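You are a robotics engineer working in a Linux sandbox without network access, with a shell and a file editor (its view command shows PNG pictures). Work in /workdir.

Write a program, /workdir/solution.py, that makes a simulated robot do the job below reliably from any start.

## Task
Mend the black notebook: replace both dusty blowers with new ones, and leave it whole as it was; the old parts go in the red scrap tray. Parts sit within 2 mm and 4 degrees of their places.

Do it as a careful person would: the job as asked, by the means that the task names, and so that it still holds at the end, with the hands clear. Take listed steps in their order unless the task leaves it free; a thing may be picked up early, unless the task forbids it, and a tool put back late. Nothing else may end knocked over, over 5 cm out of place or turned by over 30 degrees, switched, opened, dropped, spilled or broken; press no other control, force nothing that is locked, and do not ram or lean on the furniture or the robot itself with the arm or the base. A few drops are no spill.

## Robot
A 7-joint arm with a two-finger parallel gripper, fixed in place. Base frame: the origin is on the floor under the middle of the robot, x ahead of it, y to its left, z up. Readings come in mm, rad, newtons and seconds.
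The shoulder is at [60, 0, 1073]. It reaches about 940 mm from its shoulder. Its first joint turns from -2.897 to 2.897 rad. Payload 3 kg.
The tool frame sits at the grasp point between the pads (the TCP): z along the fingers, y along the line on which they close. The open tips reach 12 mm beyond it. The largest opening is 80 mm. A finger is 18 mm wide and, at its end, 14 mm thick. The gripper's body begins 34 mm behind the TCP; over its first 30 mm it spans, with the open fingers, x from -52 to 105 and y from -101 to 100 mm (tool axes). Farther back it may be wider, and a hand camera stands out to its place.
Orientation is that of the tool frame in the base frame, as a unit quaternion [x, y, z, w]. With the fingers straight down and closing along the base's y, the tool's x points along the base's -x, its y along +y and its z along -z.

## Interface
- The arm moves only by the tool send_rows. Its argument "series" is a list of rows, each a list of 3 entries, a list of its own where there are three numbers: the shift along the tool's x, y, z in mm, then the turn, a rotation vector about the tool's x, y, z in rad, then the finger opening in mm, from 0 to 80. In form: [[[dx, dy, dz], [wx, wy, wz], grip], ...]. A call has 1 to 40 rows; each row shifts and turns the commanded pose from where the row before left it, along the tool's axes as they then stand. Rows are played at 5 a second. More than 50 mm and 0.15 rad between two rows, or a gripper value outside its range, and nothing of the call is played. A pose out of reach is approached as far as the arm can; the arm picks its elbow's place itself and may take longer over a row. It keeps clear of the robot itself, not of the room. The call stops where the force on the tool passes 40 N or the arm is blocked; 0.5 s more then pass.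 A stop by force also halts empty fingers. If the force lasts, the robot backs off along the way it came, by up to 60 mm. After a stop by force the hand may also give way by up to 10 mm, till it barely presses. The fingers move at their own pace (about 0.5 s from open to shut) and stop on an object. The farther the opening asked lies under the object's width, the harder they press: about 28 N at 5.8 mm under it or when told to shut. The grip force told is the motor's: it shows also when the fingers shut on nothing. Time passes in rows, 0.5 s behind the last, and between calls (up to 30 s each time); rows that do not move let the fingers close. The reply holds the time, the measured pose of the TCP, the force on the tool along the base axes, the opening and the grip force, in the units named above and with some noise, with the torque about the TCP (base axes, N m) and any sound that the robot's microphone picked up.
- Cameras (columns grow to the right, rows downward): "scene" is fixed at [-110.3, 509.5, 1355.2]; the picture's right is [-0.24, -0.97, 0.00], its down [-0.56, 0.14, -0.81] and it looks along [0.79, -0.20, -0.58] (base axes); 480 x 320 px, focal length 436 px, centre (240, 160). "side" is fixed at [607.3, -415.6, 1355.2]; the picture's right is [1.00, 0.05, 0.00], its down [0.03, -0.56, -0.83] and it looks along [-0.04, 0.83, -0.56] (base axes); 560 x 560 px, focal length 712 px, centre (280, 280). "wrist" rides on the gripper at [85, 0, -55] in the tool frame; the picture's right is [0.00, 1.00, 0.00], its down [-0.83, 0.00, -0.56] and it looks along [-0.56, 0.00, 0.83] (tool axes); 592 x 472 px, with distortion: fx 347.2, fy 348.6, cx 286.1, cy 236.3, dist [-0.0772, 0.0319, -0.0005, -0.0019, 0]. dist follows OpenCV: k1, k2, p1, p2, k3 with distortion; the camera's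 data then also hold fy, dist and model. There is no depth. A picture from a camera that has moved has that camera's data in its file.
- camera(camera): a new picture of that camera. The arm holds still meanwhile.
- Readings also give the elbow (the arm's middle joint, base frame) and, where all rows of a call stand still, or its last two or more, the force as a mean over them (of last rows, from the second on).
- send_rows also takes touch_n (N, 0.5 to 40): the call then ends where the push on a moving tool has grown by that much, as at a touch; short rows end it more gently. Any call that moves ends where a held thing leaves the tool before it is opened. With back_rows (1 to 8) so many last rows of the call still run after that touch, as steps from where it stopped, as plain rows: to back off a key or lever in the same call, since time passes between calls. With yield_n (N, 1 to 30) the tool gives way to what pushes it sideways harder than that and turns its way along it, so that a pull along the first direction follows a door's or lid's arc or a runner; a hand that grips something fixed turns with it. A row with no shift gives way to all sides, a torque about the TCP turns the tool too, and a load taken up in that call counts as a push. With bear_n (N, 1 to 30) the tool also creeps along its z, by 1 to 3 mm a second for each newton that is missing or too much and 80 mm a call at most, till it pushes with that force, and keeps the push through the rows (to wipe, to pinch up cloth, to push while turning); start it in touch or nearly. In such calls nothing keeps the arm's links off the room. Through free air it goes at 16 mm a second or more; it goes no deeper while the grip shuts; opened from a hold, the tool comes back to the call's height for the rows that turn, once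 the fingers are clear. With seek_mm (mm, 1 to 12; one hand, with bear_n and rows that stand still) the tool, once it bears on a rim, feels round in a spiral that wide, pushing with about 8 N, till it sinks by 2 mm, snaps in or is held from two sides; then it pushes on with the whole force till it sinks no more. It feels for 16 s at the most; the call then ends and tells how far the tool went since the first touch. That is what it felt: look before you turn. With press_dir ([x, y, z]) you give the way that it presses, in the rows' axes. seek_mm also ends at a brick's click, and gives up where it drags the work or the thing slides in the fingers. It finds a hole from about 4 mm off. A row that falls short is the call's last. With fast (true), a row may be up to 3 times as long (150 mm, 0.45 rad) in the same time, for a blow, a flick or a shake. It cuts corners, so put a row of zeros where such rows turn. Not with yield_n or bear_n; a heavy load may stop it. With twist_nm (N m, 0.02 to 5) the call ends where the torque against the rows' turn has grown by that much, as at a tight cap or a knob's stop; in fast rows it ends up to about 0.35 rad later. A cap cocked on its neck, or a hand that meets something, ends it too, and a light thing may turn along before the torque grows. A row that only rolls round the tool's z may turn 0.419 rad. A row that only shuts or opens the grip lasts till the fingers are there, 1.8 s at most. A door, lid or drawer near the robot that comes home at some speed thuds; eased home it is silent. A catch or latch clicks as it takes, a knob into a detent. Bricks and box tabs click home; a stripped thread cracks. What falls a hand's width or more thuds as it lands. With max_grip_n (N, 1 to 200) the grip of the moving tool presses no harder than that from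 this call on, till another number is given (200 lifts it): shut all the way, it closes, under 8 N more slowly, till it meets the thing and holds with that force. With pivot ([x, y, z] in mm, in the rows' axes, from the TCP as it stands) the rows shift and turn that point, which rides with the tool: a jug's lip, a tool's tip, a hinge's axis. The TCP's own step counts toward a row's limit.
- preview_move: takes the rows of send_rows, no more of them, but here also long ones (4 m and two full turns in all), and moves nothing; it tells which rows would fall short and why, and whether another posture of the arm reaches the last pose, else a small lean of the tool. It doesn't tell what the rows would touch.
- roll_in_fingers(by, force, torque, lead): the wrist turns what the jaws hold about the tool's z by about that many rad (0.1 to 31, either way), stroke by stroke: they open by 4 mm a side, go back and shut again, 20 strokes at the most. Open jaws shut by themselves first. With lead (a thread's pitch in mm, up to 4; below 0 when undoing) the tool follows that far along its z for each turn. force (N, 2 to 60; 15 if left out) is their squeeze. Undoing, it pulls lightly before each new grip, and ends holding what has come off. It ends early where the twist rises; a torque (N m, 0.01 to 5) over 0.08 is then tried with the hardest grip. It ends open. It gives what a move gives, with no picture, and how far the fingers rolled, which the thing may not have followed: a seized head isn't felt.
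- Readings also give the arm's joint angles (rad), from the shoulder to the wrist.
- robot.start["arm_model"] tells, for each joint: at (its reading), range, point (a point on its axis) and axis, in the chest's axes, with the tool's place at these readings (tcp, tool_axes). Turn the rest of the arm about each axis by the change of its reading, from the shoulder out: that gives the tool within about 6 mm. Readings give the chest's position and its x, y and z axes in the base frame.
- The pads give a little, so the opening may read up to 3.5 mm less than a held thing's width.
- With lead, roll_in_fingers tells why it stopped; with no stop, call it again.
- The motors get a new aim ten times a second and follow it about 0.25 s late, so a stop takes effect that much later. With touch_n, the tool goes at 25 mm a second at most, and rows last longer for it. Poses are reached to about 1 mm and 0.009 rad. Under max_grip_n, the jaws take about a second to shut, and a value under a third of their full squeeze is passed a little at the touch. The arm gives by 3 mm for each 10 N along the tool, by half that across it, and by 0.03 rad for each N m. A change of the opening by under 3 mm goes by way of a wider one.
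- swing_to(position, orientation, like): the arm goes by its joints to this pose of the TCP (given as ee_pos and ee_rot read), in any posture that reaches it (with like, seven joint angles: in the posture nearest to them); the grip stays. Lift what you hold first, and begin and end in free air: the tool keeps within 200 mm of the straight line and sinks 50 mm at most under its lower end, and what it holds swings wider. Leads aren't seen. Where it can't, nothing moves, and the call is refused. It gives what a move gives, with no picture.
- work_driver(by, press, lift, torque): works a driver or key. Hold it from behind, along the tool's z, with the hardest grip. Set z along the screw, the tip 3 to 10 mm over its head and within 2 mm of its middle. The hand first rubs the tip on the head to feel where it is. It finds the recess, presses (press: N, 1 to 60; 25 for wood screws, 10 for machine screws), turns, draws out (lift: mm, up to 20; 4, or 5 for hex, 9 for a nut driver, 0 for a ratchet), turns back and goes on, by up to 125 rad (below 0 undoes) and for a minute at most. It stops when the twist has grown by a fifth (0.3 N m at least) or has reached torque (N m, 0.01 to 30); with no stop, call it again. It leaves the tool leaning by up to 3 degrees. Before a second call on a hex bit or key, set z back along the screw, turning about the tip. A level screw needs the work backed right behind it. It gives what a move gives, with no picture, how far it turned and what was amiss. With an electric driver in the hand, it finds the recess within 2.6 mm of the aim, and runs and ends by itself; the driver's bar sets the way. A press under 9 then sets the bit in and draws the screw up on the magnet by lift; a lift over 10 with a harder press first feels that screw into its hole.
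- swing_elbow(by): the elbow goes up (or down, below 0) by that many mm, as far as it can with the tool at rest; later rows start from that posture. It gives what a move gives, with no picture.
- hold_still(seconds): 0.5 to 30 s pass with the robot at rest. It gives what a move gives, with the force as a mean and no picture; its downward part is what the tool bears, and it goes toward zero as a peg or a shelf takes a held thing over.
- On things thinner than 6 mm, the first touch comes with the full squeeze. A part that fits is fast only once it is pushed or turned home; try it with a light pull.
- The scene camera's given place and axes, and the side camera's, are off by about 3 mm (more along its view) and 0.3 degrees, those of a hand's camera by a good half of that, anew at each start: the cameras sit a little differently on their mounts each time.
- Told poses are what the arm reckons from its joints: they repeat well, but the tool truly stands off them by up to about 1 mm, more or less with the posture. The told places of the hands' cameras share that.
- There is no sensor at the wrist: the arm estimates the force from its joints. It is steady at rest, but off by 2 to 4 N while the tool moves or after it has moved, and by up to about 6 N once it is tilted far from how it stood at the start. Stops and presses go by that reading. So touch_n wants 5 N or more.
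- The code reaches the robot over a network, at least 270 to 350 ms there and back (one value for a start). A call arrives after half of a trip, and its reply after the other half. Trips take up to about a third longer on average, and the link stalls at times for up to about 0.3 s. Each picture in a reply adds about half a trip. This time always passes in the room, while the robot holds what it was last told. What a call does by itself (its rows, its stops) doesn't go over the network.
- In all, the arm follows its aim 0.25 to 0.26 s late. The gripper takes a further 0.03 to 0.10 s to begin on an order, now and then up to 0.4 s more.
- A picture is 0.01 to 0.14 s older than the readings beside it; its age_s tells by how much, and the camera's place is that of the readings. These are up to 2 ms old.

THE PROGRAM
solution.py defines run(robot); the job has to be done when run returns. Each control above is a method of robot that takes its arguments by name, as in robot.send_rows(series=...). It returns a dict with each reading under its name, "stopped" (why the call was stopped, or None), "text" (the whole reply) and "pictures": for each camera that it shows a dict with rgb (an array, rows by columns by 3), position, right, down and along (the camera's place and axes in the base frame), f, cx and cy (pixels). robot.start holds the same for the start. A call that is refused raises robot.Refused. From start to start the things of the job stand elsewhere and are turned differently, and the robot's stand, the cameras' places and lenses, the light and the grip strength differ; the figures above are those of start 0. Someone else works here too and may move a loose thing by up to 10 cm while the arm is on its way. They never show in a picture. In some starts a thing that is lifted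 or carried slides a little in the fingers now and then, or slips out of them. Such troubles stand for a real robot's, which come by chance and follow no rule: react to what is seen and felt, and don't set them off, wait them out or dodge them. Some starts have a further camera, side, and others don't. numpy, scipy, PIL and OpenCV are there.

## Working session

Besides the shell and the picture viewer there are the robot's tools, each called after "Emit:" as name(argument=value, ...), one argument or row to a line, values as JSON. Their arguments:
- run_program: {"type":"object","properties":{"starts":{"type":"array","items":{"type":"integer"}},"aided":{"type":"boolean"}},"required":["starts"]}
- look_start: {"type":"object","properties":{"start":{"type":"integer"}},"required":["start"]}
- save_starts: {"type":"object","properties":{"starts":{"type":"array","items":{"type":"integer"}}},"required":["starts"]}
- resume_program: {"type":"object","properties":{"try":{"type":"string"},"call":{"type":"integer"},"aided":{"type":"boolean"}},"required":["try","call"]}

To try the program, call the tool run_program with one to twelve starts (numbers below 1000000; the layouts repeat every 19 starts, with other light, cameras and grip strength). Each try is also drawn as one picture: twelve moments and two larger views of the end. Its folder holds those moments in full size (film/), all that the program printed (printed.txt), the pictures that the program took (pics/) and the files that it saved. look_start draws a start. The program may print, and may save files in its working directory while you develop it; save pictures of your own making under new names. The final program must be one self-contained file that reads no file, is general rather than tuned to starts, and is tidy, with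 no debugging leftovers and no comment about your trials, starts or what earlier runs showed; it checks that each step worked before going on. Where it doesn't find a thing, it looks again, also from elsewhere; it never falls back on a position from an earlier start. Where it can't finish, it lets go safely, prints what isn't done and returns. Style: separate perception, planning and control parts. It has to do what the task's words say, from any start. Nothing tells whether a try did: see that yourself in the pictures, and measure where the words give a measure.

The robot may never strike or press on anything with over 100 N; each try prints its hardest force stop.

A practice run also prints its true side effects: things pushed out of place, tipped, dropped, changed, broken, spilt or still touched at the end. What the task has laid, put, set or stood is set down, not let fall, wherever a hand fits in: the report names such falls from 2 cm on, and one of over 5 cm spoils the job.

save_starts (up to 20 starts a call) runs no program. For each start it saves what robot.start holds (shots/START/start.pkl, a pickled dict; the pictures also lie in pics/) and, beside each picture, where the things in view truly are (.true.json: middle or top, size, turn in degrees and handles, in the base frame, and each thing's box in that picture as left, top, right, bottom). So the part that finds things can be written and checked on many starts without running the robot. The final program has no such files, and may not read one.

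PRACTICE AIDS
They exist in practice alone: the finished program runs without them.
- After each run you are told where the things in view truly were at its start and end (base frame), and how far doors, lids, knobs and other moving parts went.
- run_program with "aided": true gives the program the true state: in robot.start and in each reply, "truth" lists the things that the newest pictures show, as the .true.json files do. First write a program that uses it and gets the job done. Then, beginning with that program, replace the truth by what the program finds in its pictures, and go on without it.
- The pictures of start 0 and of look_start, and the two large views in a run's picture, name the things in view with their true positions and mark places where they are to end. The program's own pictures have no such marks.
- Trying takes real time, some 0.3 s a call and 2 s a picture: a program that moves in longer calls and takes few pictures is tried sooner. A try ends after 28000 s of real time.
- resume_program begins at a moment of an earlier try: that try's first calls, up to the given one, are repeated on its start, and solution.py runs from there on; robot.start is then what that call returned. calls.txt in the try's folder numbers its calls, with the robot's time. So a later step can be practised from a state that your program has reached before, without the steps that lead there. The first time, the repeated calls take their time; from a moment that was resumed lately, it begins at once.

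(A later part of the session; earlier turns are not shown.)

```bash
cd /workdir; ls; ls src dev runs; wc -l src/*; cat src/1_geometry.py
```

```text
dev
pics
runs
shots
solution.py
src
start0
dev:
arm.py
base.py
case9.pkl
caseposes.pkl
core.py
e1.py
e2.py
e3.py
e4.py
e5.py
e6.py
e7.py
e8.py
e9.py
lab.py
lab2.py
m1.py
m2.py
m3.py
m4.py
m5.py
m6.py
m7.py
m8.py
m9.pkl
mont.py
mounts.pkl
pf.py
shapes.py
t1.py
vis.py

runs:
002_start4
003_start4
004_start4
005_start4
006_start4
007_start4
008_start0
008_start10
008_start2
008_start3
008_start5
008_start8
009_start5
010_start5

src:
1_geometry.py
2_things.py
3_perception.py
  123 src/1_geometry.py
  205 src/2_things.py
  297 src/3_perception.py
  625 total
"""Replaces the two dusty blowers of the black notebook.

The bottom cover and the heat pipe are laid aside, the dusty blowers go into the scrap tray,
the new ones into their seats, and the pipe and the cover go back. Things are found by fitting
models of their edges to the pictures of the wrist camera. Every move of a part is checked by
a new look and repeated from there if it did not work. Lengths are in mm, angles in rad.
"""

from dataclasses import dataclass
from itertools import product
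from typing import Callable

import cv2
import numpy as np
from scipy import fft
from scipy.optimize import least_squares
from scipy.spatial.transform import Rotation

# ======================================================================
# Geometry
# ======================================================================


def pose(at=(0, 0, 0), turn=(0, 0, 0)):
    """A 4x4 pose from a position and a rotation vector."""
    T = np.eye(4)
    T[:3, :3] = Rotation.from_rotvec(turn).as_matrix()
    T[:3, 3] = at
    return T


def level(x, y, z, yaw=0.0):
    return pose((x, y, z), (0, 0, yaw))


def inverse(T):
    out = np.eye(4)
    out[:3, :3] = T[:3, :3].T
    out[:3, 3] = -T[:3, :3].T @ T[:3, 3]
    return out


def apply(T, points):
    return np.asarray(points, float) @ T[:3, :3].T + T[:3, 3]


def turn_of(T):
    return Rotation.from_matrix(T[:3, :3]).as_rotvec()


def offset(A, B):
    """B as seen from A: three shifts and three turns."""
    D = inverse(A) @ B
    return np.r_[D[:3, 3], turn_of(D)]


def distance(A, B):
    return np.linalg.norm(A[:3, 3] - B[:3, 3])


def yaw_of(T):
    return np.arctan2(T[1, 0], T[0, 0])


def tilt_of(T):
    return np.arccos(min(1.0, abs(T[2, 2])))


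def flat(T):
    return level(*T[:3, 3], yaw_of(T))


def raised(T, by):
    return level(0, 0, by) @ T


def wrap(angle):
    return (angle + np.pi) % (2 * np.pi) - np.pi


def box(x, y, z):
    """An axis-parallel box, as its low and its high corner, from three spans."""
    return np.sort(np.array([x, y, z], float), axis=1).T


def walls(x, y, thickness, z):
    """The four walls round a rectangle with the outer half sizes x and y."""
    return [wall for side in (-1, 1)
            for wall in (box((-x, x), (side * y, side * (y - thickness)), z),
                         box((side * x, side * (x - thickness)), (-y, y), z))]


def faces(solids, spacing, end):
    """Points over the low (end 0) or the high (end 1) z faces of boxes."""
    points = []
    for solid in solids:
        xs, ys = (np.linspace(a, b, int(np.ceil((b - a) / spacing)) + 1) for a, b in solid.T[:2])
        points += [(x, y, solid[end, 2]) for x in xs for y in ys]
    return np.array(points)


def rectangle(x, y):
    return [(x[0], y[0]), (x[1], y[0]), (x[1], y[1]), (x[0], y[1]), (x[0], y[0])]


def arc(x, y, radius, start=0.0, end=2 * np.pi, pieces=24):
    angles = np.linspace(start, end, pieces + 1)
    return list(zip(x + radius * np.cos(angles), y + radius * np.sin(angles)))


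def rounded(x, y, radius):
    path = []
    for k, (sx, sy) in enumerate(((1, 1), (-1, 1), (-1, -1), (1, -1))):
        path += arc(sx * (x - radius), sy * (y - radius), radius,
                    k * np.pi / 2, (k + 1) * np.pi / 2, 5)
    return path + path[:1]


def mirrored(path, sx, sy=1, at=(0, 0)):
    """A mirrored and shifted path that keeps its sense of rotation."""
    return [(at[0] + sx * x, at[1] + sy * y) for x, y in path][::sx * sy]
```

```bash
cd /workdir; cat src/2_things.py
```

```text
# ======================================================================
# The things. Each frame lies on the thing's top; as the parts sit in the
# notebook, x runs along its long side and y toward its hinges.
# ======================================================================


class Shape:
    """What a rigid thing looks like: points on its edges, and boxes for its bulk."""

    def __init__(self, solids, spacing, plane=0.0):
        self.solids = np.array(solids)
        self.underside = faces(self.solids, 7.0, 0)
        self.depth = -self.solids[:, 0, 2].min()
        self.spacing = spacing
        self.plane = plane
        self.points, self.tangents = np.zeros((0, 3)), np.zeros((0, 3))
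        self.signs, self.sides = np.zeros(0), np.zeros(0)

    def edge(self, path, z, sign=0, side=0, margin=0.0):
        """Adds a level edge. Its sign is 1 where its left is the brighter side and -1 where the
        darker; its side is 1 where it shows only from its left and -1 only from its right."""
        for a, b in zip(path[:-1], path[1:]):
            a, b = np.r_[a, z], np.r_[b, z]
            length = np.linalg.norm(b - a)
            count = max(1, round((length - 2 * margin) / self.spacing))
            along = margin + (np.arange(count) + 0.5) / count * (length - 2 * margin)
            tangent = (b - a) / length
            self.points = np.vstack([self.points, a + along[:, None] * tangent])
            self.tangents = np.vstack([self.tangents, np.tile(tangent, (count, 1))])
            self.signs = np.r_[self.signs, np.full(count, sign)]
            self.sides = np.r_[self.sides, np.full(count, side)]

    def block(self, path, z, sign=0, margin=0.0):
        """Adds the silhouette of an upright block with a counter-clockwise outline."""
        self.edge(path, z[0], sign, -1, margin)
        self.edge(path, z[1], sign, 1, margin)


CORNERS = list(product((-1, 1), (-1, 1)))
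BLOWER_SEATS = [level(-98, 42, -6.3), level(98, 42, -6.3)]
PIPE_SEAT = level(0, 42, -3.7)
BOARD, TABLE = -28.0, -42.0


def cover_shape():
    feet = [box((sx * 96.5, sx * 127.5), (sy * 73, sy * 83), (0, 9)) for sx, sy in CORNERS]
    shape = Shape([box((-141.5, 141.5), (-96.5, 96.5), (-3, 0)),
                   box((-49, 49), (-21.5, 21.5), (0, 9.5)), *feet], spacing=3.0)
    shape.edge(rectangle((-141.5, 141.5), (-96.5, 96.5)), 0, margin=1)
    shape.block(rectangle((-50, 50), (-21.9, 21.9)), (0, 9.5), margin=5)
    for x in range(-42, 43, 7):
        shape.edge(rectangle((x - 1.55, x + 1.55), (-16, 16)), 10.2, margin=1)
    for sx, sy in CORNERS:
        shape.edge(mirrored(rectangle((95.6, 128.3), (72.6, 83.3)), sx, sy), 9.2, margin=3)
        for y in range(22, 59, 6):
            shape.edge(mirrored(rectangle((70, 110), (y - 1.1, y + 1.1)), sx, sy), 0.2, margin=0.7)
    return shape


def case_shape():
    floor = -17.3
    posts = [box((x - 4.5, x + 4.5), (y - 4.5, y + 4.5), (floor, -3))
             for x, y in [(-137.5, -5), (137.5, -12), (0, 92.5), (-42, -92.5),
                          *((sx * 137.5, sy * 92.5) for sx, sy in CORNERS)]]
    shape = Shape([box((-145, 145), (-100, 100), (BOARD, floor)), *walls(145, 100, 3, (floor, 0)),
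                   box((-131.5, -48.5), (-85.5, -18.5), (floor, -11)),
                   box((-34.7, 124.7), (-85.8, -28.3), (floor, -7)),
                   box((-34, 34), (-17, 11), (floor, -13.6)),
                   *(box((x - 3.8, x + 3.8), (9.2, 13.8), (floor, -14.6)) for x in (-98, 98)),
                   *posts], spacing=2.5, plane=-16.6)
    shape.edge(rectangle((-145.1, 145.1), (-100.1, 100.1)), 0.1, sign=-1, side=1, margin=2)
    shape.edge(rectangle((-142.1, 142.1), (-97.1, 97.1)), 0, sign=1, side=-1, margin=12)
    shape.edge(rectangle((-142, 142), (-97, 97)), floor, sign=1, side=1, margin=12)
    shape.block([(64, -20.7), (64, 87), (-64, 87), (-64, -15)], (floor, -16), margin=1)
    shape.edge(rectangle((-131.6, -48.5), (-85.5, -18.5)), -11, sign=1, margin=1)
    shape.edge(rectangle((-128.2, -52.2), (-40.1, -22.1)), -11, sign=-1, margin=1)
    shape.block(rectangle((-34.8, 124.8), (-85.8, -28.2)), (floor, -7), sign=-1, margin=2)
    shape.block(rectangle((-34.1, 34.1), (-17.1, 11.1)), (-16, -13.6), sign=-1, margin=1)
    shape.edge(rectangle((-11, 11), (33, 51)), -14.3, sign=1, margin=1)
    for seat, (sx, sy) in product(BLOWER_SEATS, CORNERS):
        bracket = mirrored([(29.4, 18), (29.4, 29.4), (18, 29.4)], sx, sy, seat[:2, 3])
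        shape.block(bracket, (floor, -13.3), sign=-1, margin=1)
    return shape


def blower_shape():
    shape = Shape([box((-26.7, 26.7), (-11, 26.7), (-11, 0)), box((-22, 22), (-22, 0), (-11, 0)),
                   box((-11, 11), (-26.7, 0), (-11, 0))], spacing=1.5)
    outline = [(27, -11.2), (27, 27), (-27, 27), *arc(-11.2, -11.2, 15.8, np.pi, 1.5 * np.pi, 10),
               *arc(11.2, -11.2, 15.8, 1.5 * np.pi, 2 * np.pi, 10)]
    shape.edge(outline, -0.1)
    shape.edge(outline, -11.1, side=-1)
    shape.edge(arc(0, -3, 18.9, pieces=64), -0.1, sign=-1)
    shape.edge(arc(0, -3, 9.6, pieces=32), -0.4, sign=1)
    shape.edge(rectangle((-4.1, 4.1), (-26.1, -22.8)), 0, margin=0.5)
    return shape


def pipe_shape():
    tube = [((20, 55), (-3.7, 3.7)), ((55, 67), (-2, 11)), ((67, 79), (6, 20)),
            ((78, 88), (16, 30)), ((84, 94), (28, 42)), ((93, 126), (36.4, 43.8))]
    shape = Shape([box((-20, 20), (-17, 17), (-10.6, -0.2)),
                   *(box((k * 71, k * 124.6), (31.8, 45.2), (-13.5, -2.4)) for k in (-1, 1)),
                   *(box(k * np.array(x), y, (-1.5, 0.3)) for x, y in tube for k in (-1, 1))],
                  spacing=1.5)
    spine = np.array([(22, 0), (55, 0), (79.1, 17.1), (93.2, 40.1), (121, 40.1)])
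    for k in (-1, 1):
        shape.block(mirrored([(20, 7), (20, 17), (-20, 17), (-20, 7)], k, k), (-2.1, 0), margin=1)
        shape.block(mirrored([(86, 45.4), (71, 45.4), (71, 31.6), (80, 31.6)], k),
                    (-13.5, -2.3), margin=1)
        shape.edge(mirrored([(98, 31.6), (124.5, 31.6)], k), -2.3, side=1, margin=1)
        for a, b in zip(spine[:-1], spine[1:]):
            half = 3.7 * (b - a)[::-1] * [-1, 1] / np.linalg.norm(b - a)
            shape.edge(mirrored([a - half, b - half], k), 0.4, margin=2)
            shape.edge(mirrored([b + half, a + half], k), 0.4, margin=2)
    for sx, sy in CORNERS:
        shape.edge(arc(sx * 15, sy * 12, 2.3, pieces=10), 0.7, sign=1)
    return shape


def tray_shape():
    shape = Shape([box((-92, 92), (-59.5, 59.5), (-24, -20)), *walls(94.8, 62.3, 2.5, (-24, -0.2))],
                  spacing=3.0)
    shape.edge(rounded(94.8, 62.3, 10), 0, side=1)
    shape.edge(rounded(92.3, 59.9, 8), 0.1)
    return shape


def spots(path, z=0.0):
    return np.array([(x, y, z) for x, y in path], float)


def redness(rgb):
    return (rgb[0] - rgb[1]) / (rgb[0] + rgb[1] + 1)


def dust(colour):
    """How bright a blower's housing is beside its hub: dust makes the two alike."""
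    housing, hub = colour(spots(arc(0, -3, 21.5))), colour(spots(arc(0, -3, 6)))
    return housing.sum() / (hub.sum() + 1)


def marked(colour):
    """Whether a blower's red mark is where it belongs, unless it is hidden."""
    mark = colour(spots((x, -24.5) for x in range(-2, 3)))
    return not redness(mark) < redness(colour(spots(arc(0, -3, 21.5)))) + 0.06


@dataclass(frozen=True)
class Kind:
    """How a kind of thing is recognised, and how it is held."""

    shape: Shape
    cell: float                 # the grain of the search for it
    stand_off: float            # how far above it the tool stands for a good look
    coloured: Callable = lambda colour: True
    turns: float = np.pi        # the range of turns that the search tells apart
    tilts: tuple = ()           # how it may lie after a fall
    width: float = 0.0          # between the fingers
    tips: tuple = ()            # how far below its top they reach: by choice and at most
    headings: tuple = (0.0, np.pi)


def blower_kind(coloured):
    return Kind(blower_shape(), 1.25, 65, coloured, turns=2 * np.pi, tilts=(0.25, 0.5, 0.75),
                width=54, tips=(6.6, 10.2), headings=(0.0, np.pi, np.pi / 2, -np.pi / 2))


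CASE = Kind(case_shape(), 2.0, 110)
TRAY = Kind(tray_shape(), 2.0, 110,
            lambda colour: redness(colour(spots(rounded(84, 52, 8), -20))) > 0.12)
COVER = Kind(cover_shape(), 2.5, 105, tilts=(0.07, 0.14, 0.21), width=44, tips=(-1.3, -1.0))
PIPE = Kind(pipe_shape(), 2.0, 90, tilts=(0.09, 0.18, 0.3), width=34, tips=(8.3, 8.8))
OLD_BLOWER = blower_kind(lambda colour: marked(colour) and dust(colour) > 0.72)
NEW_BLOWER = blower_kind(lambda colour: marked(colour) and dust(colour) < 0.72)


class Thing:
    """A thing on the bench, where it was last seen, and the thing that it rests in."""

    def __init__(self, name, kind):
        self.name, self.kind = name, kind
        self.pose = None
        self.holder = None

    @property
    def body(self):
        return self.pose, self.kind.shape.solids


# The hand, in the tool frame.
TIP = 12.0
CAMERA = pose((85, 0, -55), (0, -np.arctan2(85, 125), 0)) @ level(0, 0, 0, np.pi / 2)
HAND_BODY = np.array([box((-35, 35), (-101, 101), (-64, -34)), box((-52, 35), (-50, 50), (-64, -34)),
                      box((35, 105), (-25, 25), (-80, -44))])


def finger_solids(opening, slack=0.0):
    steps = [((-9, 9), (0, 14), (-10, TIP)), ((-9, 9), (4, 20), (-22, -4)),
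             ((-10, 10), (1, 27), (-50, -16))]
    solids = np.array([box(x, side * (opening / 2 + np.array(y)), z)
                       for x, y, z in steps for side in (-1, 1)])
    return solids + [[-slack], [slack]]
```

```bash
cd /workdir; cat src/3_perception.py
```

```text
# ======================================================================
# Perception: pictures
# ======================================================================


def behind(eye, points, T, solids):
    """Which points the boxes of a thing at pose T hide from the eye."""
    back = inverse(T)
    start = apply(back, points)
    ray = apply(back, eye) - start
    ray[np.abs(ray) < 1e-9] = 1e-9
    low = (solids[None, :, 0] + 0.2 - start[:, None]) / ray[:, None]
    high = (solids[None, :, 1] - 0.2 - start[:, None]) / ray[:, None]
    enter = np.minimum(low, high).max(axis=2)
    leave = np.maximum(low, high).min(axis=2)
    skin = 1.0 / np.linalg.norm(ray, axis=1)[:, None]
    return ((leave > np.maximum(enter, skin)) & (enter < 1)).any(axis=1)


class View:
    """One picture with its camera; for the wrist camera, also the tool's pose."""

    def __init__(self, picture, mount=None, opening=80.0):
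        self.rgb = cv2.GaussianBlur(picture["rgb"].astype(np.float32), (0, 0), 0.7)
        self.focal = np.array([picture["f"], picture.get("fy", picture["f"])])
        self.centre = np.array([picture["cx"], picture["cy"]]) - 0.5
        self.dist = np.array(picture.get("dist", np.zeros(5)), float)
        axes = np.column_stack([picture["right"], picture["down"], picture["along"]])
        self.told = pose(picture["position"], Rotation.from_matrix(axes).as_rotvec())
        self.camera, self.screens = self.told, []
        if mount is not None:
            self.camera = self.told @ mount
            self.tool = self.told @ inverse(CAMERA)
            self.screens = [(self.tool, finger_solids(opening, slack=1.5))]
        slope = np.linalg.norm(self.rgb[:, 2:] - self.rgb[:, :-2], axis=2) / 2
        self.noise = max(0.5, float(np.percentile(slope, 35)))

    def project(self, points):
        """Pixels of base-frame points, and whether each falls inside the picture."""
        local = apply(inverse(self.camera), points)
        depth = np.maximum(local[..., 2], 1.0)
        x, y = np.clip(local[..., 0] / depth, -3, 3), np.clip(local[..., 1] / depth, -3, 3)
        k1, k2, p1, p2, k3 = self.dist
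        r2 = x * x + y * y
        gain = 1 + r2 * (k1 + r2 * (k2 + r2 * k3))
        bent = np.stack([x * gain + 2 * p1 * x * y + p2 * (r2 + 2 * x * x),
                         y * gain + p1 * (r2 + 2 * y * y) + 2 * p2 * x * y], axis=-1)
        pixels = bent * self.focal + self.centre
        inside = (pixels > 3).all(-1) & (pixels < np.array(self.rgb.shape[1::-1]) - 4).all(-1)
        return pixels, inside & (local[..., 2] > 20) & (r2 < 3)

    def sample(self, pixels):
        pixels = pixels.astype(np.float32)
        return cv2.remap(self.rgb, pixels[..., 0], pixels[..., 1], cv2.INTER_LINEAR,
                         borderMode=cv2.BORDER_REPLICATE)

    def sees(self, points, screens=()):
        seen = self.project(points)[1]
        for T, solids in [*self.screens, *screens]:
            seen[seen] = ~behind(self.camera[:3, 3], points[seen], T, solids)
        return seen

    def colour(self, points, screens=()):
        """The median colour at some points; not a number where they are hidden."""
        seen = self.sees(points, screens)
        if seen.mean() < 0.25:
            return np.full(3, np.nan)
        return np.median(self.sample(self.project(points[seen])[0][None])[0], axis=0)

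    def from_above(self, frame, half, cell):
        """The picture laid onto the plane of a frame, and the mask of what is in view."""
        xs, ys = (np.arange(-round(h / cell), round(h / cell) + 1) * cell for h in half)
        points = apply(frame, np.stack([*np.meshgrid(xs, ys), np.zeros((len(ys), len(xs)))], -1))
        pixels, seen = self.project(points)
        coarse = self.sees(points[::4, ::4].reshape(-1, 3)).reshape(points[::4, ::4].shape[:2])
        seen &= np.kron(coarse, np.ones((4, 4), bool))[:len(ys), :len(xs)]
        across, along = np.gradient(pixels, axis=1) / 4, np.gradient(pixels, axis=0) / 4
        return sum(self.sample(pixels + i * across + j * along) for i, j in CORNERS) / 4, seen


# ======================================================================
# Perception: fitting a shape to the edges in a picture
# ======================================================================


def edge_points(view, shape, T, screens, limit=None):
    """The edge points in view: sign, pixel, normal in the picture, and the slopes at which
    each moves along that normal (px) as the thing shifts and turns in its own frame."""
    points = apply(T, shape.points)
    to_camera = inverse(view.camera) @ T
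    facing = np.cross(shape.tangents, inverse(to_camera)[:3, 3] - shape.points)[:, 2]
    index = np.flatnonzero((facing * shape.sides >= 0)
                           & view.sees(points, [(T, shape.solids), *screens]))
    if limit and len(index) > limit:
        index = index[np.linspace(0, len(index) - 1, limit).astype(int)]
    pixels = view.project(points[index])[0]
    along = view.project(points[index] + 0.1 * shape.tangents[index] @ T[:3, :3].T)[0] - pixels
    normals = along[:, ::-1] * [1, -1] / (np.linalg.norm(along, axis=1)[:, None] + 1e-12)
    local = apply(to_camera, shape.points[index])
    push = normals * view.focal / local[:, 2:]
    push = np.column_stack([push, -(push * local[:, :2]).sum(axis=1) / local[:, 2]])
    push = push @ to_camera[:3, :3]
    slopes = np.hstack([push, np.cross(shape.points[index], push)])
    return shape.signs[index], pixels, normals, slopes.astype(np.float32)


def edges_near(view, signs, pixels, normals, reach, count):
    """The clearest edges that cross each normal within reach: how far along it they lie
    (px), and how clear they are (0 to 1)."""
    steps = np.arange(-2 * np.ceil(reach) - 3, 2 * np.ceil(reach) + 4, dtype=np.float32) / 2
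    line = pixels[:, None] + steps[None, :, None] * normals[:, None]
    along = normals[:, None, ::-1] * [-1, 1]
    strips = [view.sample(line + k * along) for k in (-2, -1, 0, 1, 2)]
    profile = sum(strips) / len(strips)
    slope = (profile[:, 4:] - profile[:, :-4]) / 2
    skew = np.linalg.norm(strips[-1] - strips[0], axis=2)[:, 3:-3] / 4
    strength = np.linalg.norm(slope, axis=2)
    here, before, after = strength[:, 1:-1], strength[:, :-2], strength[:, 2:]
    peak = (here >= before) & (here > after) & (skew < 0.6 * here)
    peak &= signs[:, None] * slope[:, 1:-1].sum(axis=2) >= 0
    clear = peak * here ** 2 / (here ** 2 + (1.5 * view.noise) ** 2)
    way = steps[3:-3] + peak * (after - before) / np.maximum(4 * (2 * here - before - after), 1e-6)
    best = np.argsort(-clear * np.exp(-0.1 * (way / reach) ** 2), axis=1)[:, :count]
    return np.take_along_axis(way, best, 1), np.take_along_axis(clear, best, 1)


def fit(view, shape, T, spread, screens=()):
    """Moves a pose, by about its spread (three shifts, three turns), till the shape's edges
    lie on those in the picture. Many trial poses climb at once and the best one is kept."""
    start, spread = T, np.array(spread, float)
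    chance = np.random.default_rng(0)
    for trials, scatter, widths in ((96, 1.0, (4, 3, 3, 2, 2, 1.5, 1.5, 1, 1)),
                                    (24, 0.35, (3, 2, 2, 1.5, 1.5, 1, 1)),
                                    (1, 0.0, (1.5, 1, 1, 1)), (1, 0.0, (1, 0.8, 0.8, 0.8))):
        *points, slopes = edge_points(view, shape, T, screens, 500 if trials > 1 else None)
        if len(slopes) == 0:
            break
        reach = min(30, 3 + 2.5 * scatter * np.linalg.norm(slopes * spread, axis=1).mean())
        ways, clears = edges_near(view, *points, reach, 5)
        squares = (slopes[:, :, None] * slopes[:, None, :]).reshape(-1, 36)
        steps = chance.normal(size=(trials, 6)) * spread * scatter
        steps[0] = 0
        gone = offset(start, T)
        for width in widths:
            misses = ways - (steps.astype(np.float32) @ slopes.T)[:, :, None]
            likes = clears * np.exp(-0.5 * (misses / width) ** 2)
            strain = (gone + steps) / spread
            score = likes.max(axis=2).sum(axis=1) - 0.5 * (strain ** 2).sum(axis=1)
            weights = likes ** 2 / (likes.sum(axis=2, keepdims=True) + 0.02)
            firmness = (weights.sum(axis=2) @ squares).reshape(-1, 6, 6) + np.diag(spread ** -2)
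            pull = (weights * misses).sum(axis=2) @ slopes - strain / spread
            steps += np.linalg.solve(firmness, pull[:, :, None])[:, :, 0]
        step = steps[score.argmax()]
        T = T @ pose(step[:3], step[3:])
    return T


def likeness(view, kind, T, screens=()):
    """The share of a thing's edges in view that the picture bears out at this pose; zero where
    too little of it shows or its colours are wrong."""
    *points, slopes = edge_points(view, kind.shape, T, screens)
    if len(slopes) < 70 or not kind.coloured(lambda own: view.colour(apply(T, own), screens)):
        return 0.0
    ways, clears = edges_near(view, *points, 2.0, 2)
    return float((clears * np.exp(-0.5 * ways ** 2)).max(axis=1).mean())


LIKE_ENOUGH = 0.52


# ======================================================================
# Perception: searching a picture
# ======================================================================


def edge_field(view, frame, half, cell):
    """Edge directions on a plane, as complex numbers of twice their angle."""
    image, seen = view.from_above(frame, half, cell)
    slope = (cv2.Sobel(image, cv2.CV_32F, 1, 0) + 1j * cv2.Sobel(image, cv2.CV_32F, 0, 1)) / 8
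    energy = cv2.GaussianBlur((np.abs(slope) ** 2).sum(axis=2), (0, 0), 1.0)
    field = (slope ** 2).sum(axis=2) / (energy + (1.5 * view.noise) ** 2)
    field *= cv2.erode(seen.astype(np.uint8), np.ones((3, 3), np.uint8))
    real, imaginary = (cv2.GaussianBlur(part, (0, 0), 0.7) for part in (field.real, field.imag))
    return (real + 1j * imaginary).astype(np.complex64)


def sweep(view, kind, frames, span, turns):
    """Scored poses at which a thing may lie on the planes of the frames, within span of their
    origins and turned by up to half of turns either way."""
    shape, cell = kind.shape, kind.cell
    own = np.abs(shape.points[:, 2] - shape.plane) < 1.5
    points, tangents = (part[own, :2] @ [1, 1j] for part in (shape.points, shape.tangents))
    rim = int(np.abs(points).max() / cell) + 2
    middle = round(span / cell)
    size = [fft.next_fast_len(2 * (middle + rim) + 1)] * 2
    yaws = np.arange(-turns / 2, turns / 2, 2.5 / rim)
    stencils = np.zeros((len(yaws), *size), np.complex64)
    for stencil, spin in zip(stencils, np.exp(1j * yaws)):
        at = np.round(points * spin / cell)
        np.add.at(stencil, (at.imag.astype(int), at.real.astype(int)), -(tangents * spin) ** 2)
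    stencils = np.conj(fft.fft2(stencils, overwrite_x=True))
    inner, near, found = slice(rim, rim + 2 * middle + 1), round(6 / cell), []
    for frame in frames:
        field = edge_field(view, frame @ level(0, 0, shape.plane), [(middle + rim) * cell] * 2, cell)
        scores = fft.ifft2(fft.fft2(field, size) * stencils, overwrite_x=True).real[:, inner, inner]
        for _ in range(6):
            k, row, column = np.unravel_index(scores.argmax(), scores.shape)
            found.append((scores[k, row, column],
                          frame @ level((column - middle) * cell, (row - middle) * cell, 0, yaws[k])))
            scores[np.abs(wrap(yaws - yaws[k])) < 0.6, max(0, row - near):row + near + 1,
                   max(0, column - near):column + near + 1] = -np.inf
    return found


def best_pose(view, kind, seeds, spread, screens=(), taken=()):
    """Fits the most promising seeds; the best pose that is not taken by another thing, or None."""
    tried, best, best_likeness = [], None, LIKE_ENOUGH
    for _, seed in sorted(seeds, key=lambda scored: -scored[0]):
        if any(distance(seed, other) < 25 for other in taken) or any(
                np.linalg.norm(offset(other, seed) / spread) < 2 for other in tried):
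            continue
        tried.append(seed)
        T = fit(view, kind.shape, seed, spread, screens)
        T = fit(view, kind.shape, T, np.array(spread) / 2, screens)
        share = likeness(view, kind, T, screens)
        if share > best_likeness:
            best, best_likeness = T, share
        if len(tried) == 16:
            break
    return best


def search(view, kind, around, heights, span, screens=(), taken=()):
    """The pose of a thing that lies about level near a pose, its top at one of the heights."""
    frames = [level(*around[:2, 3], z, yaw_of(around)) for z in heights]
    seeds = sweep(view, kind, frames, span, kind.turns)
    turn = kind.cell / 70
    return best_pose(view, kind, seeds, (2, 2, 4, turn, turn, turn), screens, taken)


def search_tilted(view, kind, around, heights, span, screens=(), taken=()):
    """The pose of a thing that has come to lie aslant near a pose."""
    slants = [pose(turn=(tilt * np.cos(way), tilt * np.sin(way), 0))
              for tilt in kind.tilts for way in np.arange(8) * np.pi / 4]
    frames = [level(*around[:2, 3], z, yaw_of(around)) @ slant for z in heights for slant in slants]
    seeds = sweep(view, kind, frames, span, 1.2)
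    turn = kind.tilts[0] / 3
    return best_pose(view, kind, seeds, (2.5, 2.5, 4, turn, turn, turn / 2), screens, taken)


def dark_on_blue(view, frame, span):
    """Places on a plane where something large and dark lies on blue, the likeliest first."""
    cell = 10.0
    image, seen = view.from_above(frame, (span, span), cell)
    bright = image.mean(axis=2)
    blue = seen & (image[..., 2] - image[..., 0] > 0.3 * bright) & (image[..., 1] > image[..., 0])
    dark = seen & ~blue & (bright < 0.6 * np.percentile(bright[seen], 75))
    radius = np.hypot(*np.mgrid[-22:23, -22:23]) * cell
    disc, ring = (radius < 90).astype(float), ((radius > 110) & (radius < 220)).astype(float)
    score = cv2.filter2D(dark.astype(float), -1, disc / disc.sum()) ** 2
    score *= cv2.filter2D(blue.astype(float), -1, ring / ring.sum())
    places = []
    for _ in range(2):
        row, column = np.unravel_index(score.argmax(), score.shape)
        if score[row, column] > 0.01:
            places.append(frame @ level(column * cell - span, row * cell - span, 0))
        score[max(0, row - 20):row + 21, max(0, column - 20):column + 21] = 0
    return places


def clutter(view, frame, half, cell):
    """A map of a plane that is 1 where there is an edge or nothing can be seen."""
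    image, seen = view.from_above(frame, half, cell)
    image = cv2.GaussianBlur(image, (0, 0), 1.0)
    slope = np.hypot(*np.gradient(image, axis=(0, 1))) / (image + 10)
    return (~seen | (slope.max(axis=2) > 0.08)).astype(np.float32)


def solve_mount(views, poses):
    """The correction of the wrist camera's mount under which all views put one level thing in
    the same place; also that place, and the largest misfit."""
    corners = spots(rectangle((-90, 90), (-50, 50))[:4])
    seen = [apply(inverse(view.camera) @ T, corners) for view, T in zip(views, poses)]

    def misfits(x):
        mount, place = pose(x[:3], x[3:6]), level(*x[6:])
        return np.ravel([apply(view.told @ mount, own) - apply(place, corners)
                         for view, own in zip(views, seen)])

    def costs(x):
        return np.r_[misfits(x) / 0.5, x[:3] / 3, x[3:6] / 0.004]

    x = least_squares(costs, np.r_[np.zeros(6), poses[0][:3, 3], yaw_of(poses[0])],
                      x_scale=[1, 1, 1, 0.01, 0.01, 0.01, 1, 1, 1, 0.01]).x
    return pose(x[:3], x[3:6]), level(*x[6:]), np.abs(misfits(x)).max()
```

```bash
cd /workdir; cat dev/arm.py; cat dev/lab2.py; cat dev/t1.py
```

```text
# ======================================================================
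# Planning: what the arm can do
# ======================================================================


def hand(frame, at, heading=0.0, lean=0.0):
    """A tool pose with the fingers down into a frame. The camera stands toward the heading;
    lean tips the hand about the line on which the fingers close, camera side up."""
    return frame @ level(*at, heading) @ pose(turn=(np.pi, 0, 0)) @ pose(turn=(0, lean, 0))


def raised(T, by):
    return level(0, 0, by) @ T


class Kinematics:
    """The arm's reach and the travel of its last joint."""

    ARM, WRIST, TOOL = 719.0, 88.0, 207.0
    TWIST_GAP = np.pi / 4

    def __init__(self, start):
        self.shoulder = np.array(start["chest position"]) + 60 * np.array(start["chest axes"][0])

    def spare_reach(self, tool):
        flange = tool[:3, 3] - self.TOOL * tool[:3, 2] - self.shoulder
        along = flange @ tool[:3, 2]
        across = np.linalg.norm(flange - along * tool[:3, 2])
        return self.ARM - np.hypot(along, across - self.WRIST)

    def bearing(self, tool):
        return np.arctan2(*(tool[:2, 3] - self.shoulder[:2])[::-1])

    def twist(self, tool):
        """How far the hand is turned, from 0 to 2 pi, past the gap in its last joint's travel."""
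        return (yaw_of(tool) - self.bearing(tool) - self.TWIST_GAP) % (2 * np.pi)

    def can_reach(self, tool):
        return self.spare_reach(tool) > 12 and abs(self.twist(tool) - np.pi) < np.pi - 0.45

    def path(self, start, end, step):
        """Poses along a straight line, turning the way round that the last joint allows."""
        swing = self.twist(end) + self.bearing(end) - self.twist(start) - self.bearing(start)
        rest = turn_of(inverse(start) @ level(0, 0, 0, -swing) @ end)
        shift = end[:3, 3] - start[:3, 3]
        count = int(np.ceil(max(1e-6, np.linalg.norm(shift) / step,
                                (abs(swing) + np.linalg.norm(rest)) / 0.13)))
        poses = []
        for t in np.arange(1, count + 1) / count:
            poses.append(level(0, 0, 0, swing * t) @ start @ pose(turn=rest * t))
            poses[-1][:3, 3] = start[:3, 3] + shift * t
        return poses


# ======================================================================
# Control: the arm
# ======================================================================


class Setback(Exception):
    """A step did not work; it may be tried again after a new look."""


class Slipped(Setback):
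    """The held part left the fingers."""


class Arm:
    """Moves the tool to poses in the base frame and takes the pictures."""

    def __init__(self, robot):
        self.robot = robot
        self.kinematics = Kinematics(robot.start)
        self.mount = np.eye(4)
        self.opening = 80.0
        self.sounds = ""
        self.read(robot.start)

    def read(self, reply):
        self.pose = pose(reply["ee_pos"], Rotation.from_quat(reply["ee_rot"]).as_rotvec())
        self.width = reply["grip_width"]
        self.squeeze = reply["gripper_force"]
        self.force = np.array(reply.get("mean force", reply["contact_force"]))
        self.sounds += "".join(line for line in reply["text"].splitlines() if "heard" in line)

    def view(self, camera="wrist"):
        picture = self.robot.camera(camera=camera)["pictures"][camera]
        if camera != "wrist":
            return View(picture)
        return View(picture, self.mount, self.pose, self.width)

    def play(self, poses, **options):
        """Runs through the poses from where the tool stands; True if a touch ended that."""
        steps = [offset(a, b) for a, b in zip([self.pose, *poses], poses)]
        rows = [[step[:3].tolist(), step[3:].tolist(), self.opening] for step in steps]
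        for first in range(0, len(rows), 40):
            reply = self.robot.send_rows(series=rows[first:first + 40], **options)
            self.read(reply)
            stopped = reply["stopped"]
            if stopped and "left the tool" in stopped:
                raise Slipped("it slipped out of the fingers")
            if stopped and "as much as was asked" not in stopped:
                raise Setback("the arm met something: " + stopped)
            if stopped:
                return True
        return False

    def move(self, *stops, step=45.0, **options):
        """Goes through the stops in straight lines; True if a touch ended the move."""
        poses = []
        for start, end in zip([self.pose, *stops], stops):
            poses += self.kinematics.path(start, end, step)
        touched = self.play(poses, **options)
        if not touched and np.linalg.norm(offset(self.pose, stops[-1])[:3]) > 12:
            raise Setback("the arm fell short")
        return touched

    def set_fingers(self, opening):
        self.opening = float(opening)
        self.play([self.pose] * 4)
import os,sys,glob,pickle,time,re
os.environ.setdefault('OMP_NUM_THREADS','1'); os.environ.setdefault('OPENBLAS_NUM_THREADS','1')
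D=os.path.dirname(os.path.abspath(__file__))
for _f in sorted(glob.glob(D+'/../src/[1-9]_*.py')): exec(compile(open(_f).read(),_f,'exec'))
np.set_printoptions(suppress=True,linewidth=200,precision=2)
MM=np.array([1,1,1,1e3,1e3,1e3])
def load(f,mount,opening=None):
    f=glob.glob(f)[0]; r=pickle.load(open(f,'rb'))
    if opening is None:
        opening=r.get('width',80); m=re.search(r'/(\d\d)_[a-zA-Z_]+.pkl',f)
        if m:
            for l in open(os.path.dirname(f)+'/printed.txt'):
                if l.startswith('L %d '%int(m.group(1))): opening=float(l.split(']')[1].split()[0])
    v=View(r['pictures']['wrist'],mount,opening); v.rep=r; v.name=f; return v
def G(n,tag): return 'runs/008_start%d/%s*.pkl'%(n,tag)
def mounts(): return pickle.load(open(D+'/mounts.pkl','rb'))
def overlay(v,items,s=1.5,gamma=.6,scr=(),text=''):
    im=(255*(np.clip(v.rgb,0,255)/255)**gamma).astype(np.uint8)[:,:,::-1]
    im=cv2.resize(im,None,fx=s,fy=s,interpolation=cv2.INTER_CUBIC)
    for kind,T in items:
        if T is None: continue
        *pts,J=edge_points(v,kind.shape,T,scr)
        if len(J)==0: continue
        w,c=edges_near(v,*pts,2.0,2); q=(c*np.exp(-.5*w**2)).max(1)
        for p,g in zip(pts[1],q): cv2.circle(im,tuple(np.round(((p+.5)*s-.5)*16).astype(int)),14,(0,255,0) if g>.35 else (0,0,255),-1,cv2.LINE_AA,4)
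    cv2.putText(im,text,(5,20),0,.6,(0,255,255),2)
    return im
def tile(ims,cols,out='/tmp/a.png'):
    h=max(i.shape[0] for i in ims); w=max(i.shape[1] for i in ims)
    ims=[np.pad(i,((0,h-i.shape[0]),(0,w-i.shape[1]),(0,0))) for i in ims]
    while len(ims)%cols: ims.append(np.zeros_like(ims[0]))
    cv2.imwrite(out,np.vstack([np.hstack(ims[r:r+cols]) for r in range(0,len(ims),cols)]))
def tpose(rep,name,dz,near=None,dy=0):
    c=[t for t in rep['truth'] if t['name']==name]
    if not c: return None
    t=min(c,key=lambda t:0 if near is None else np.linalg.norm(np.array(t['centre'])[:2]-near[:2]))
    return level(*t['centre'],np.radians(t['yaw']))@level(0,dy,dz)
def truecover(i):
    import json
    for f in glob.glob('shots/%d/pics/*.true.json'%i):
        d=json.load(open(f)); d=d if isinstance(d,list) else d.get('things',d.get('truth'))
        for t in d:
            if t['name']=='bottom cover': return level(*t['centre'][:2],762,np.radians(t['yaw']))
from lab2 import *
print(CAMERA.round(4))
for i in range(19):
    s=pickle.load(open('shots/%d/start.pkl'%i,'rb')); T=truecover(i); out=[]
    for c in ('scene','side'):
        if c in s['pictures']: out.append([offset(T,p)[:2].round().tolist() for p in dark_on_blue(View(s['pictures'][c]),level(60,0,755),900)])
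    print(i,apply(inverse(T),[60,0,0])[:2],out)
MO=mounts()
for n in (0,2,3,8):
    T=truecover(n); v=load(G(n,'01'),MO[n]); t=time.time()
    C=search(v,COVER,T@level(60,-50,0,.7),(740,755,770),170); t1=time.time()
    Y=search(v,TRAY,T@level(230,0,0,.4),(758,),150); t2=time.time()
    B=search(v,NEW_BLOWER,T@level(230,0,0,.4),(731,745,759),150); t3=time.time()
    print(n,[(offset(T,X)*MM).round(1).tolist()+[round(likeness(v,k,X),2)] if X is not None else None for k,X in ((COVER,C),(TRAY,Y),(NEW_BLOWER,B))],np.diff([t,t1,t2,t3]))
```

```bash
cd /workdir; cat dev/e7.py | head -150; ls runs/008_start0 | head -80; cat runs/008_start0/calls.txt | head -30
```

```text
NAMES=['new blower','dusty blower','bottom cover','heat pipe','red scrap tray','black notebook','blue work board']
def run(robot):
    a=Arm(robot)
    def head(R): return np.arctan2(R[1,0],R[0,0])
    def unwrap(h,p):
        az=np.arctan2(p[1],p[0]-60); return az+.785+(h-az-.785)%(2*np.pi)
    def go(p,h=None,**k):
        p=np.array(p,float); h0=unwrap(head(a.cR),a.cp); h1=h0 if h is None else unwrap(h,p)
        k.setdefault('say',False)
        if abs(h1-h0)>2: a.go((a.cp+p)/2,down((h0+h1)/2),**k)
        rep=a.go(p,down(h1),**k)
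        if not rep['stopped'] and np.linalg.norm(a.p-p)>6: print('SHORT',p,a.p)
        if heard(rep) and not k['say']: print('   ',*heard(rep))
        if rep['stopped'] and 'as much as was asked' not in rep['stopped']: print('STOP',rep['stopped'])
        return rep
    cnt=[0]; last={}
    def look(tag,cam='wrist'):
        cnt[0]+=1
        rep=a.look('%02d_%s'%(cnt[0],tag),cam)
        s='; '.join('%s %s %d/%d'%(t['name'][:3],np.round(rz(-yaw)@(np.array(t['centre'])-O)).astype(int),t['yaw']-np.degrees(yaw),t['tilt']) for t in rep['truth'] if t['name'] in NAMES)
        print('L',cnt[0],tag,np.round(rz(-yaw)@(a.p-O),1),a.rep['grip_width'],s)
        return rep['truth']
    rz=lambda t:Rot.from_euler('z',t).as_matrix()
    t=[t for t in robot.start['truth'] if t['name']=='bottom cover'][0]
    O=np.array(t['centre'])*[1,1,0]; yaw=np.radians(t['yaw'])
    W=lambda x,y,z:O+rz(yaw)@[x,y,z]
    def find(tr,name,near):
        c=[t for t in tr if t['name']==name]
        t=min(c,key=lambda t:np.linalg.norm(np.array(t['centre'])[:2]-near[:2]))
        return np.array(t['centre']),np.radians(t['yaw'])
    def pick(name,near,h,off,up,opening,zlook,carry=800):
        go([near[0],near[1],zlook],h,grip=opening)
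        for i in range(3):
            c,y=find(look('see_'+name[:3]),name,near)
            p=c+rz(y)@[0,off,up]; hh=y
            if np.linalg.norm(p[:2]-a.cp[:2])<8: break
            go([p[0],p[1],zlook],hh); near=p
        go(p+[0,0,22],hh); look('close_'+name[:3])
        go(p,hh,touch_n=7,step=8); a.setgrip(0); look('grip_'+name[:3])
        go(a.cp+[0,0,8],step=2); go([a.cp[0],a.cp[1],carry],step=15); look('lift_'+name[:3])
    def put(name,p,h,opening,press=0,zlook=830):
        go([p[0],p[1],a.cp[2]],h,step=30); look('carried_'+name[:3]); go(p+[0,0,12]); look('over_'+name[:3])
        go(p-[0,0,8],touch_n=7,step=3,say=True)
        if press:
            z=a.cp.copy(); a.go(z-[0,0,3.5],step=1,still=2); a.go(z,step=2,say=False)
        a.setgrip(opening); go([a.cp[0],a.cp[1],zlook],step=20); look('put_'+name[:3])
    S=yaw-np.pi/2
    go(W(60,-20,980),S); look('over')
    go(W(-400,-30,980),S); look('table')
    go(W(0,-20,900),S); look('nbS')
    pick('bottom cover',W(0,0,0),yaw,0,10,60,880)
    put('bottom cover',W(-440,-45,736),yaw,60,zlook=880)
    go(W(0,0,880),S,grip=80); look('inS'); go(W(-20,10,870),yaw); look('inH')
    pick('heat pipe',W(0,42,0),yaw,-14,11,46,840)
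    go(W(-245,-45,800),yaw)
    put('heat pipe',W(-245,-45,737),S,46,zlook=850)
    for sx in (-1,1):
        pick('dusty blower',W(98*sx,42,0),yaw,0,11,63,810)
        go(W(290,-75,860),yaw); c,y=find(look('tray'),'red scrap tray',W(290,-75,0))
        put('dusty blower',c+rz(y)@[45*sx*np.sign(np.cos(y-yaw)),0,9],yaw,63)
    for sx in (-1,1):
        near=W(290+50*sx,60,0)
        if np.hypot(near[0]-60,near[1])>785: continue
        pick('new blower',near,yaw,0,12,66,810)
        c,y=find(look('nb','scene') if 0 else robot.camera(camera='wrist')['truth']+[dict(name='black notebook',centre=W(0,3,0)+[0,0,0],yaw=np.degrees(yaw))],'black notebook',W(0,3,0))
        put('new blower',W(98*sx,42,761),yaw,63,1,810)
    pick('heat pipe',W(-235,-45,0),S,-14,11,46,840)
    go(a.cp,yaw)
    put('heat pipe',W(0,42,762),yaw,46,1,840)
    pick('bottom cover',W(-440,-45,0),yaw,0,10,60,880)
    put('bottom cover',W(0,0,775),yaw,60,1,880)
    go(W(60,-20,980),S,grip=80); look('end')
01_over.pkl
02_table.pkl
03_nbS.pkl
04_see_bot.pkl
05_close_bot.pkl
06_grip_bot.pkl
07_lift_bot.pkl
08_carried_bot.pkl
09_over_bot.pkl
10_put_bot.pkl
11_inS.pkl
12_inH.pkl
13_see_hea.pkl
14_close_hea.pkl
15_grip_hea.pkl
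16_lift_hea.pkl
17_carried_hea.pkl
18_over_hea.pkl
19_put_hea.pkl
20_see_dus.pkl
21_close_dus.pkl
22_grip_dus.pkl
23_lift_dus.pkl
24_tray.pkl
25_carried_dus.pkl
26_over_dus.pkl
27_put_dus.pkl
28_see_dus.pkl
29_close_dus.pkl
30_grip_dus.pkl
31_lift_dus.pkl
32_tray.pkl
33_carried_dus.pkl
34_over_dus.pkl
35_put_dus.pkl
36_see_new.pkl
37_close_new.pkl
38_grip_new.pkl
39_lift_new.pkl
40_carried_new.pkl
41_over_new.pkl
42_put_new.pkl
43_see_new.pkl
44_close_new.pkl
45_grip_new.pkl
46_lift_new.pkl
47_carried_new.pkl
48_over_new.pkl
49_put_new.pkl
50_see_hea.pkl
51_see_hea.pkl
52_close_hea.pkl
53_grip_hea.pkl
54_lift_hea.pkl
55_carried_hea.pkl
56_over_hea.pkl
57_put_hea.pkl
58_see_bot.pkl
59_close_bot.pkl
60_grip_bot.pkl
61_lift_bot.pkl
62_carried_bot.pkl
63_over_bot.pkl
64_put_bot.pkl
65_end.pkl
calls.txt
film
film.png
pics
printed.txt
solution.py
1 2.1 s send_rows
2 2.4 s camera
3 5.8 s send_rows
4 6.1 s camera
5 9.3 s send_rows
6 9.6 s camera
7 13.1 s send_rows
8 13.4 s camera
9 15.0 s send_rows
10 15.3 s camera
11 17.1 s send_rows
12 18.9 s send_rows
13 19.3 s camera
14 21.1 s send_rows
15 22.2 s send_rows
16 22.6 s camera
17 26.6 s send_rows
18 26.9 s camera
19 28.4 s send_rows
20 28.7 s camera
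21 31.1 s send_rows
22 32.9 s send_rows
23 35.4 s send_rows
24 35.7 s camera
25 39.3 s send_rows
26 39.5 s camera
27 43.1 s send_rows
28 43.5 s camera
29 44.8 s send_rows
30 45.1 s camera
```

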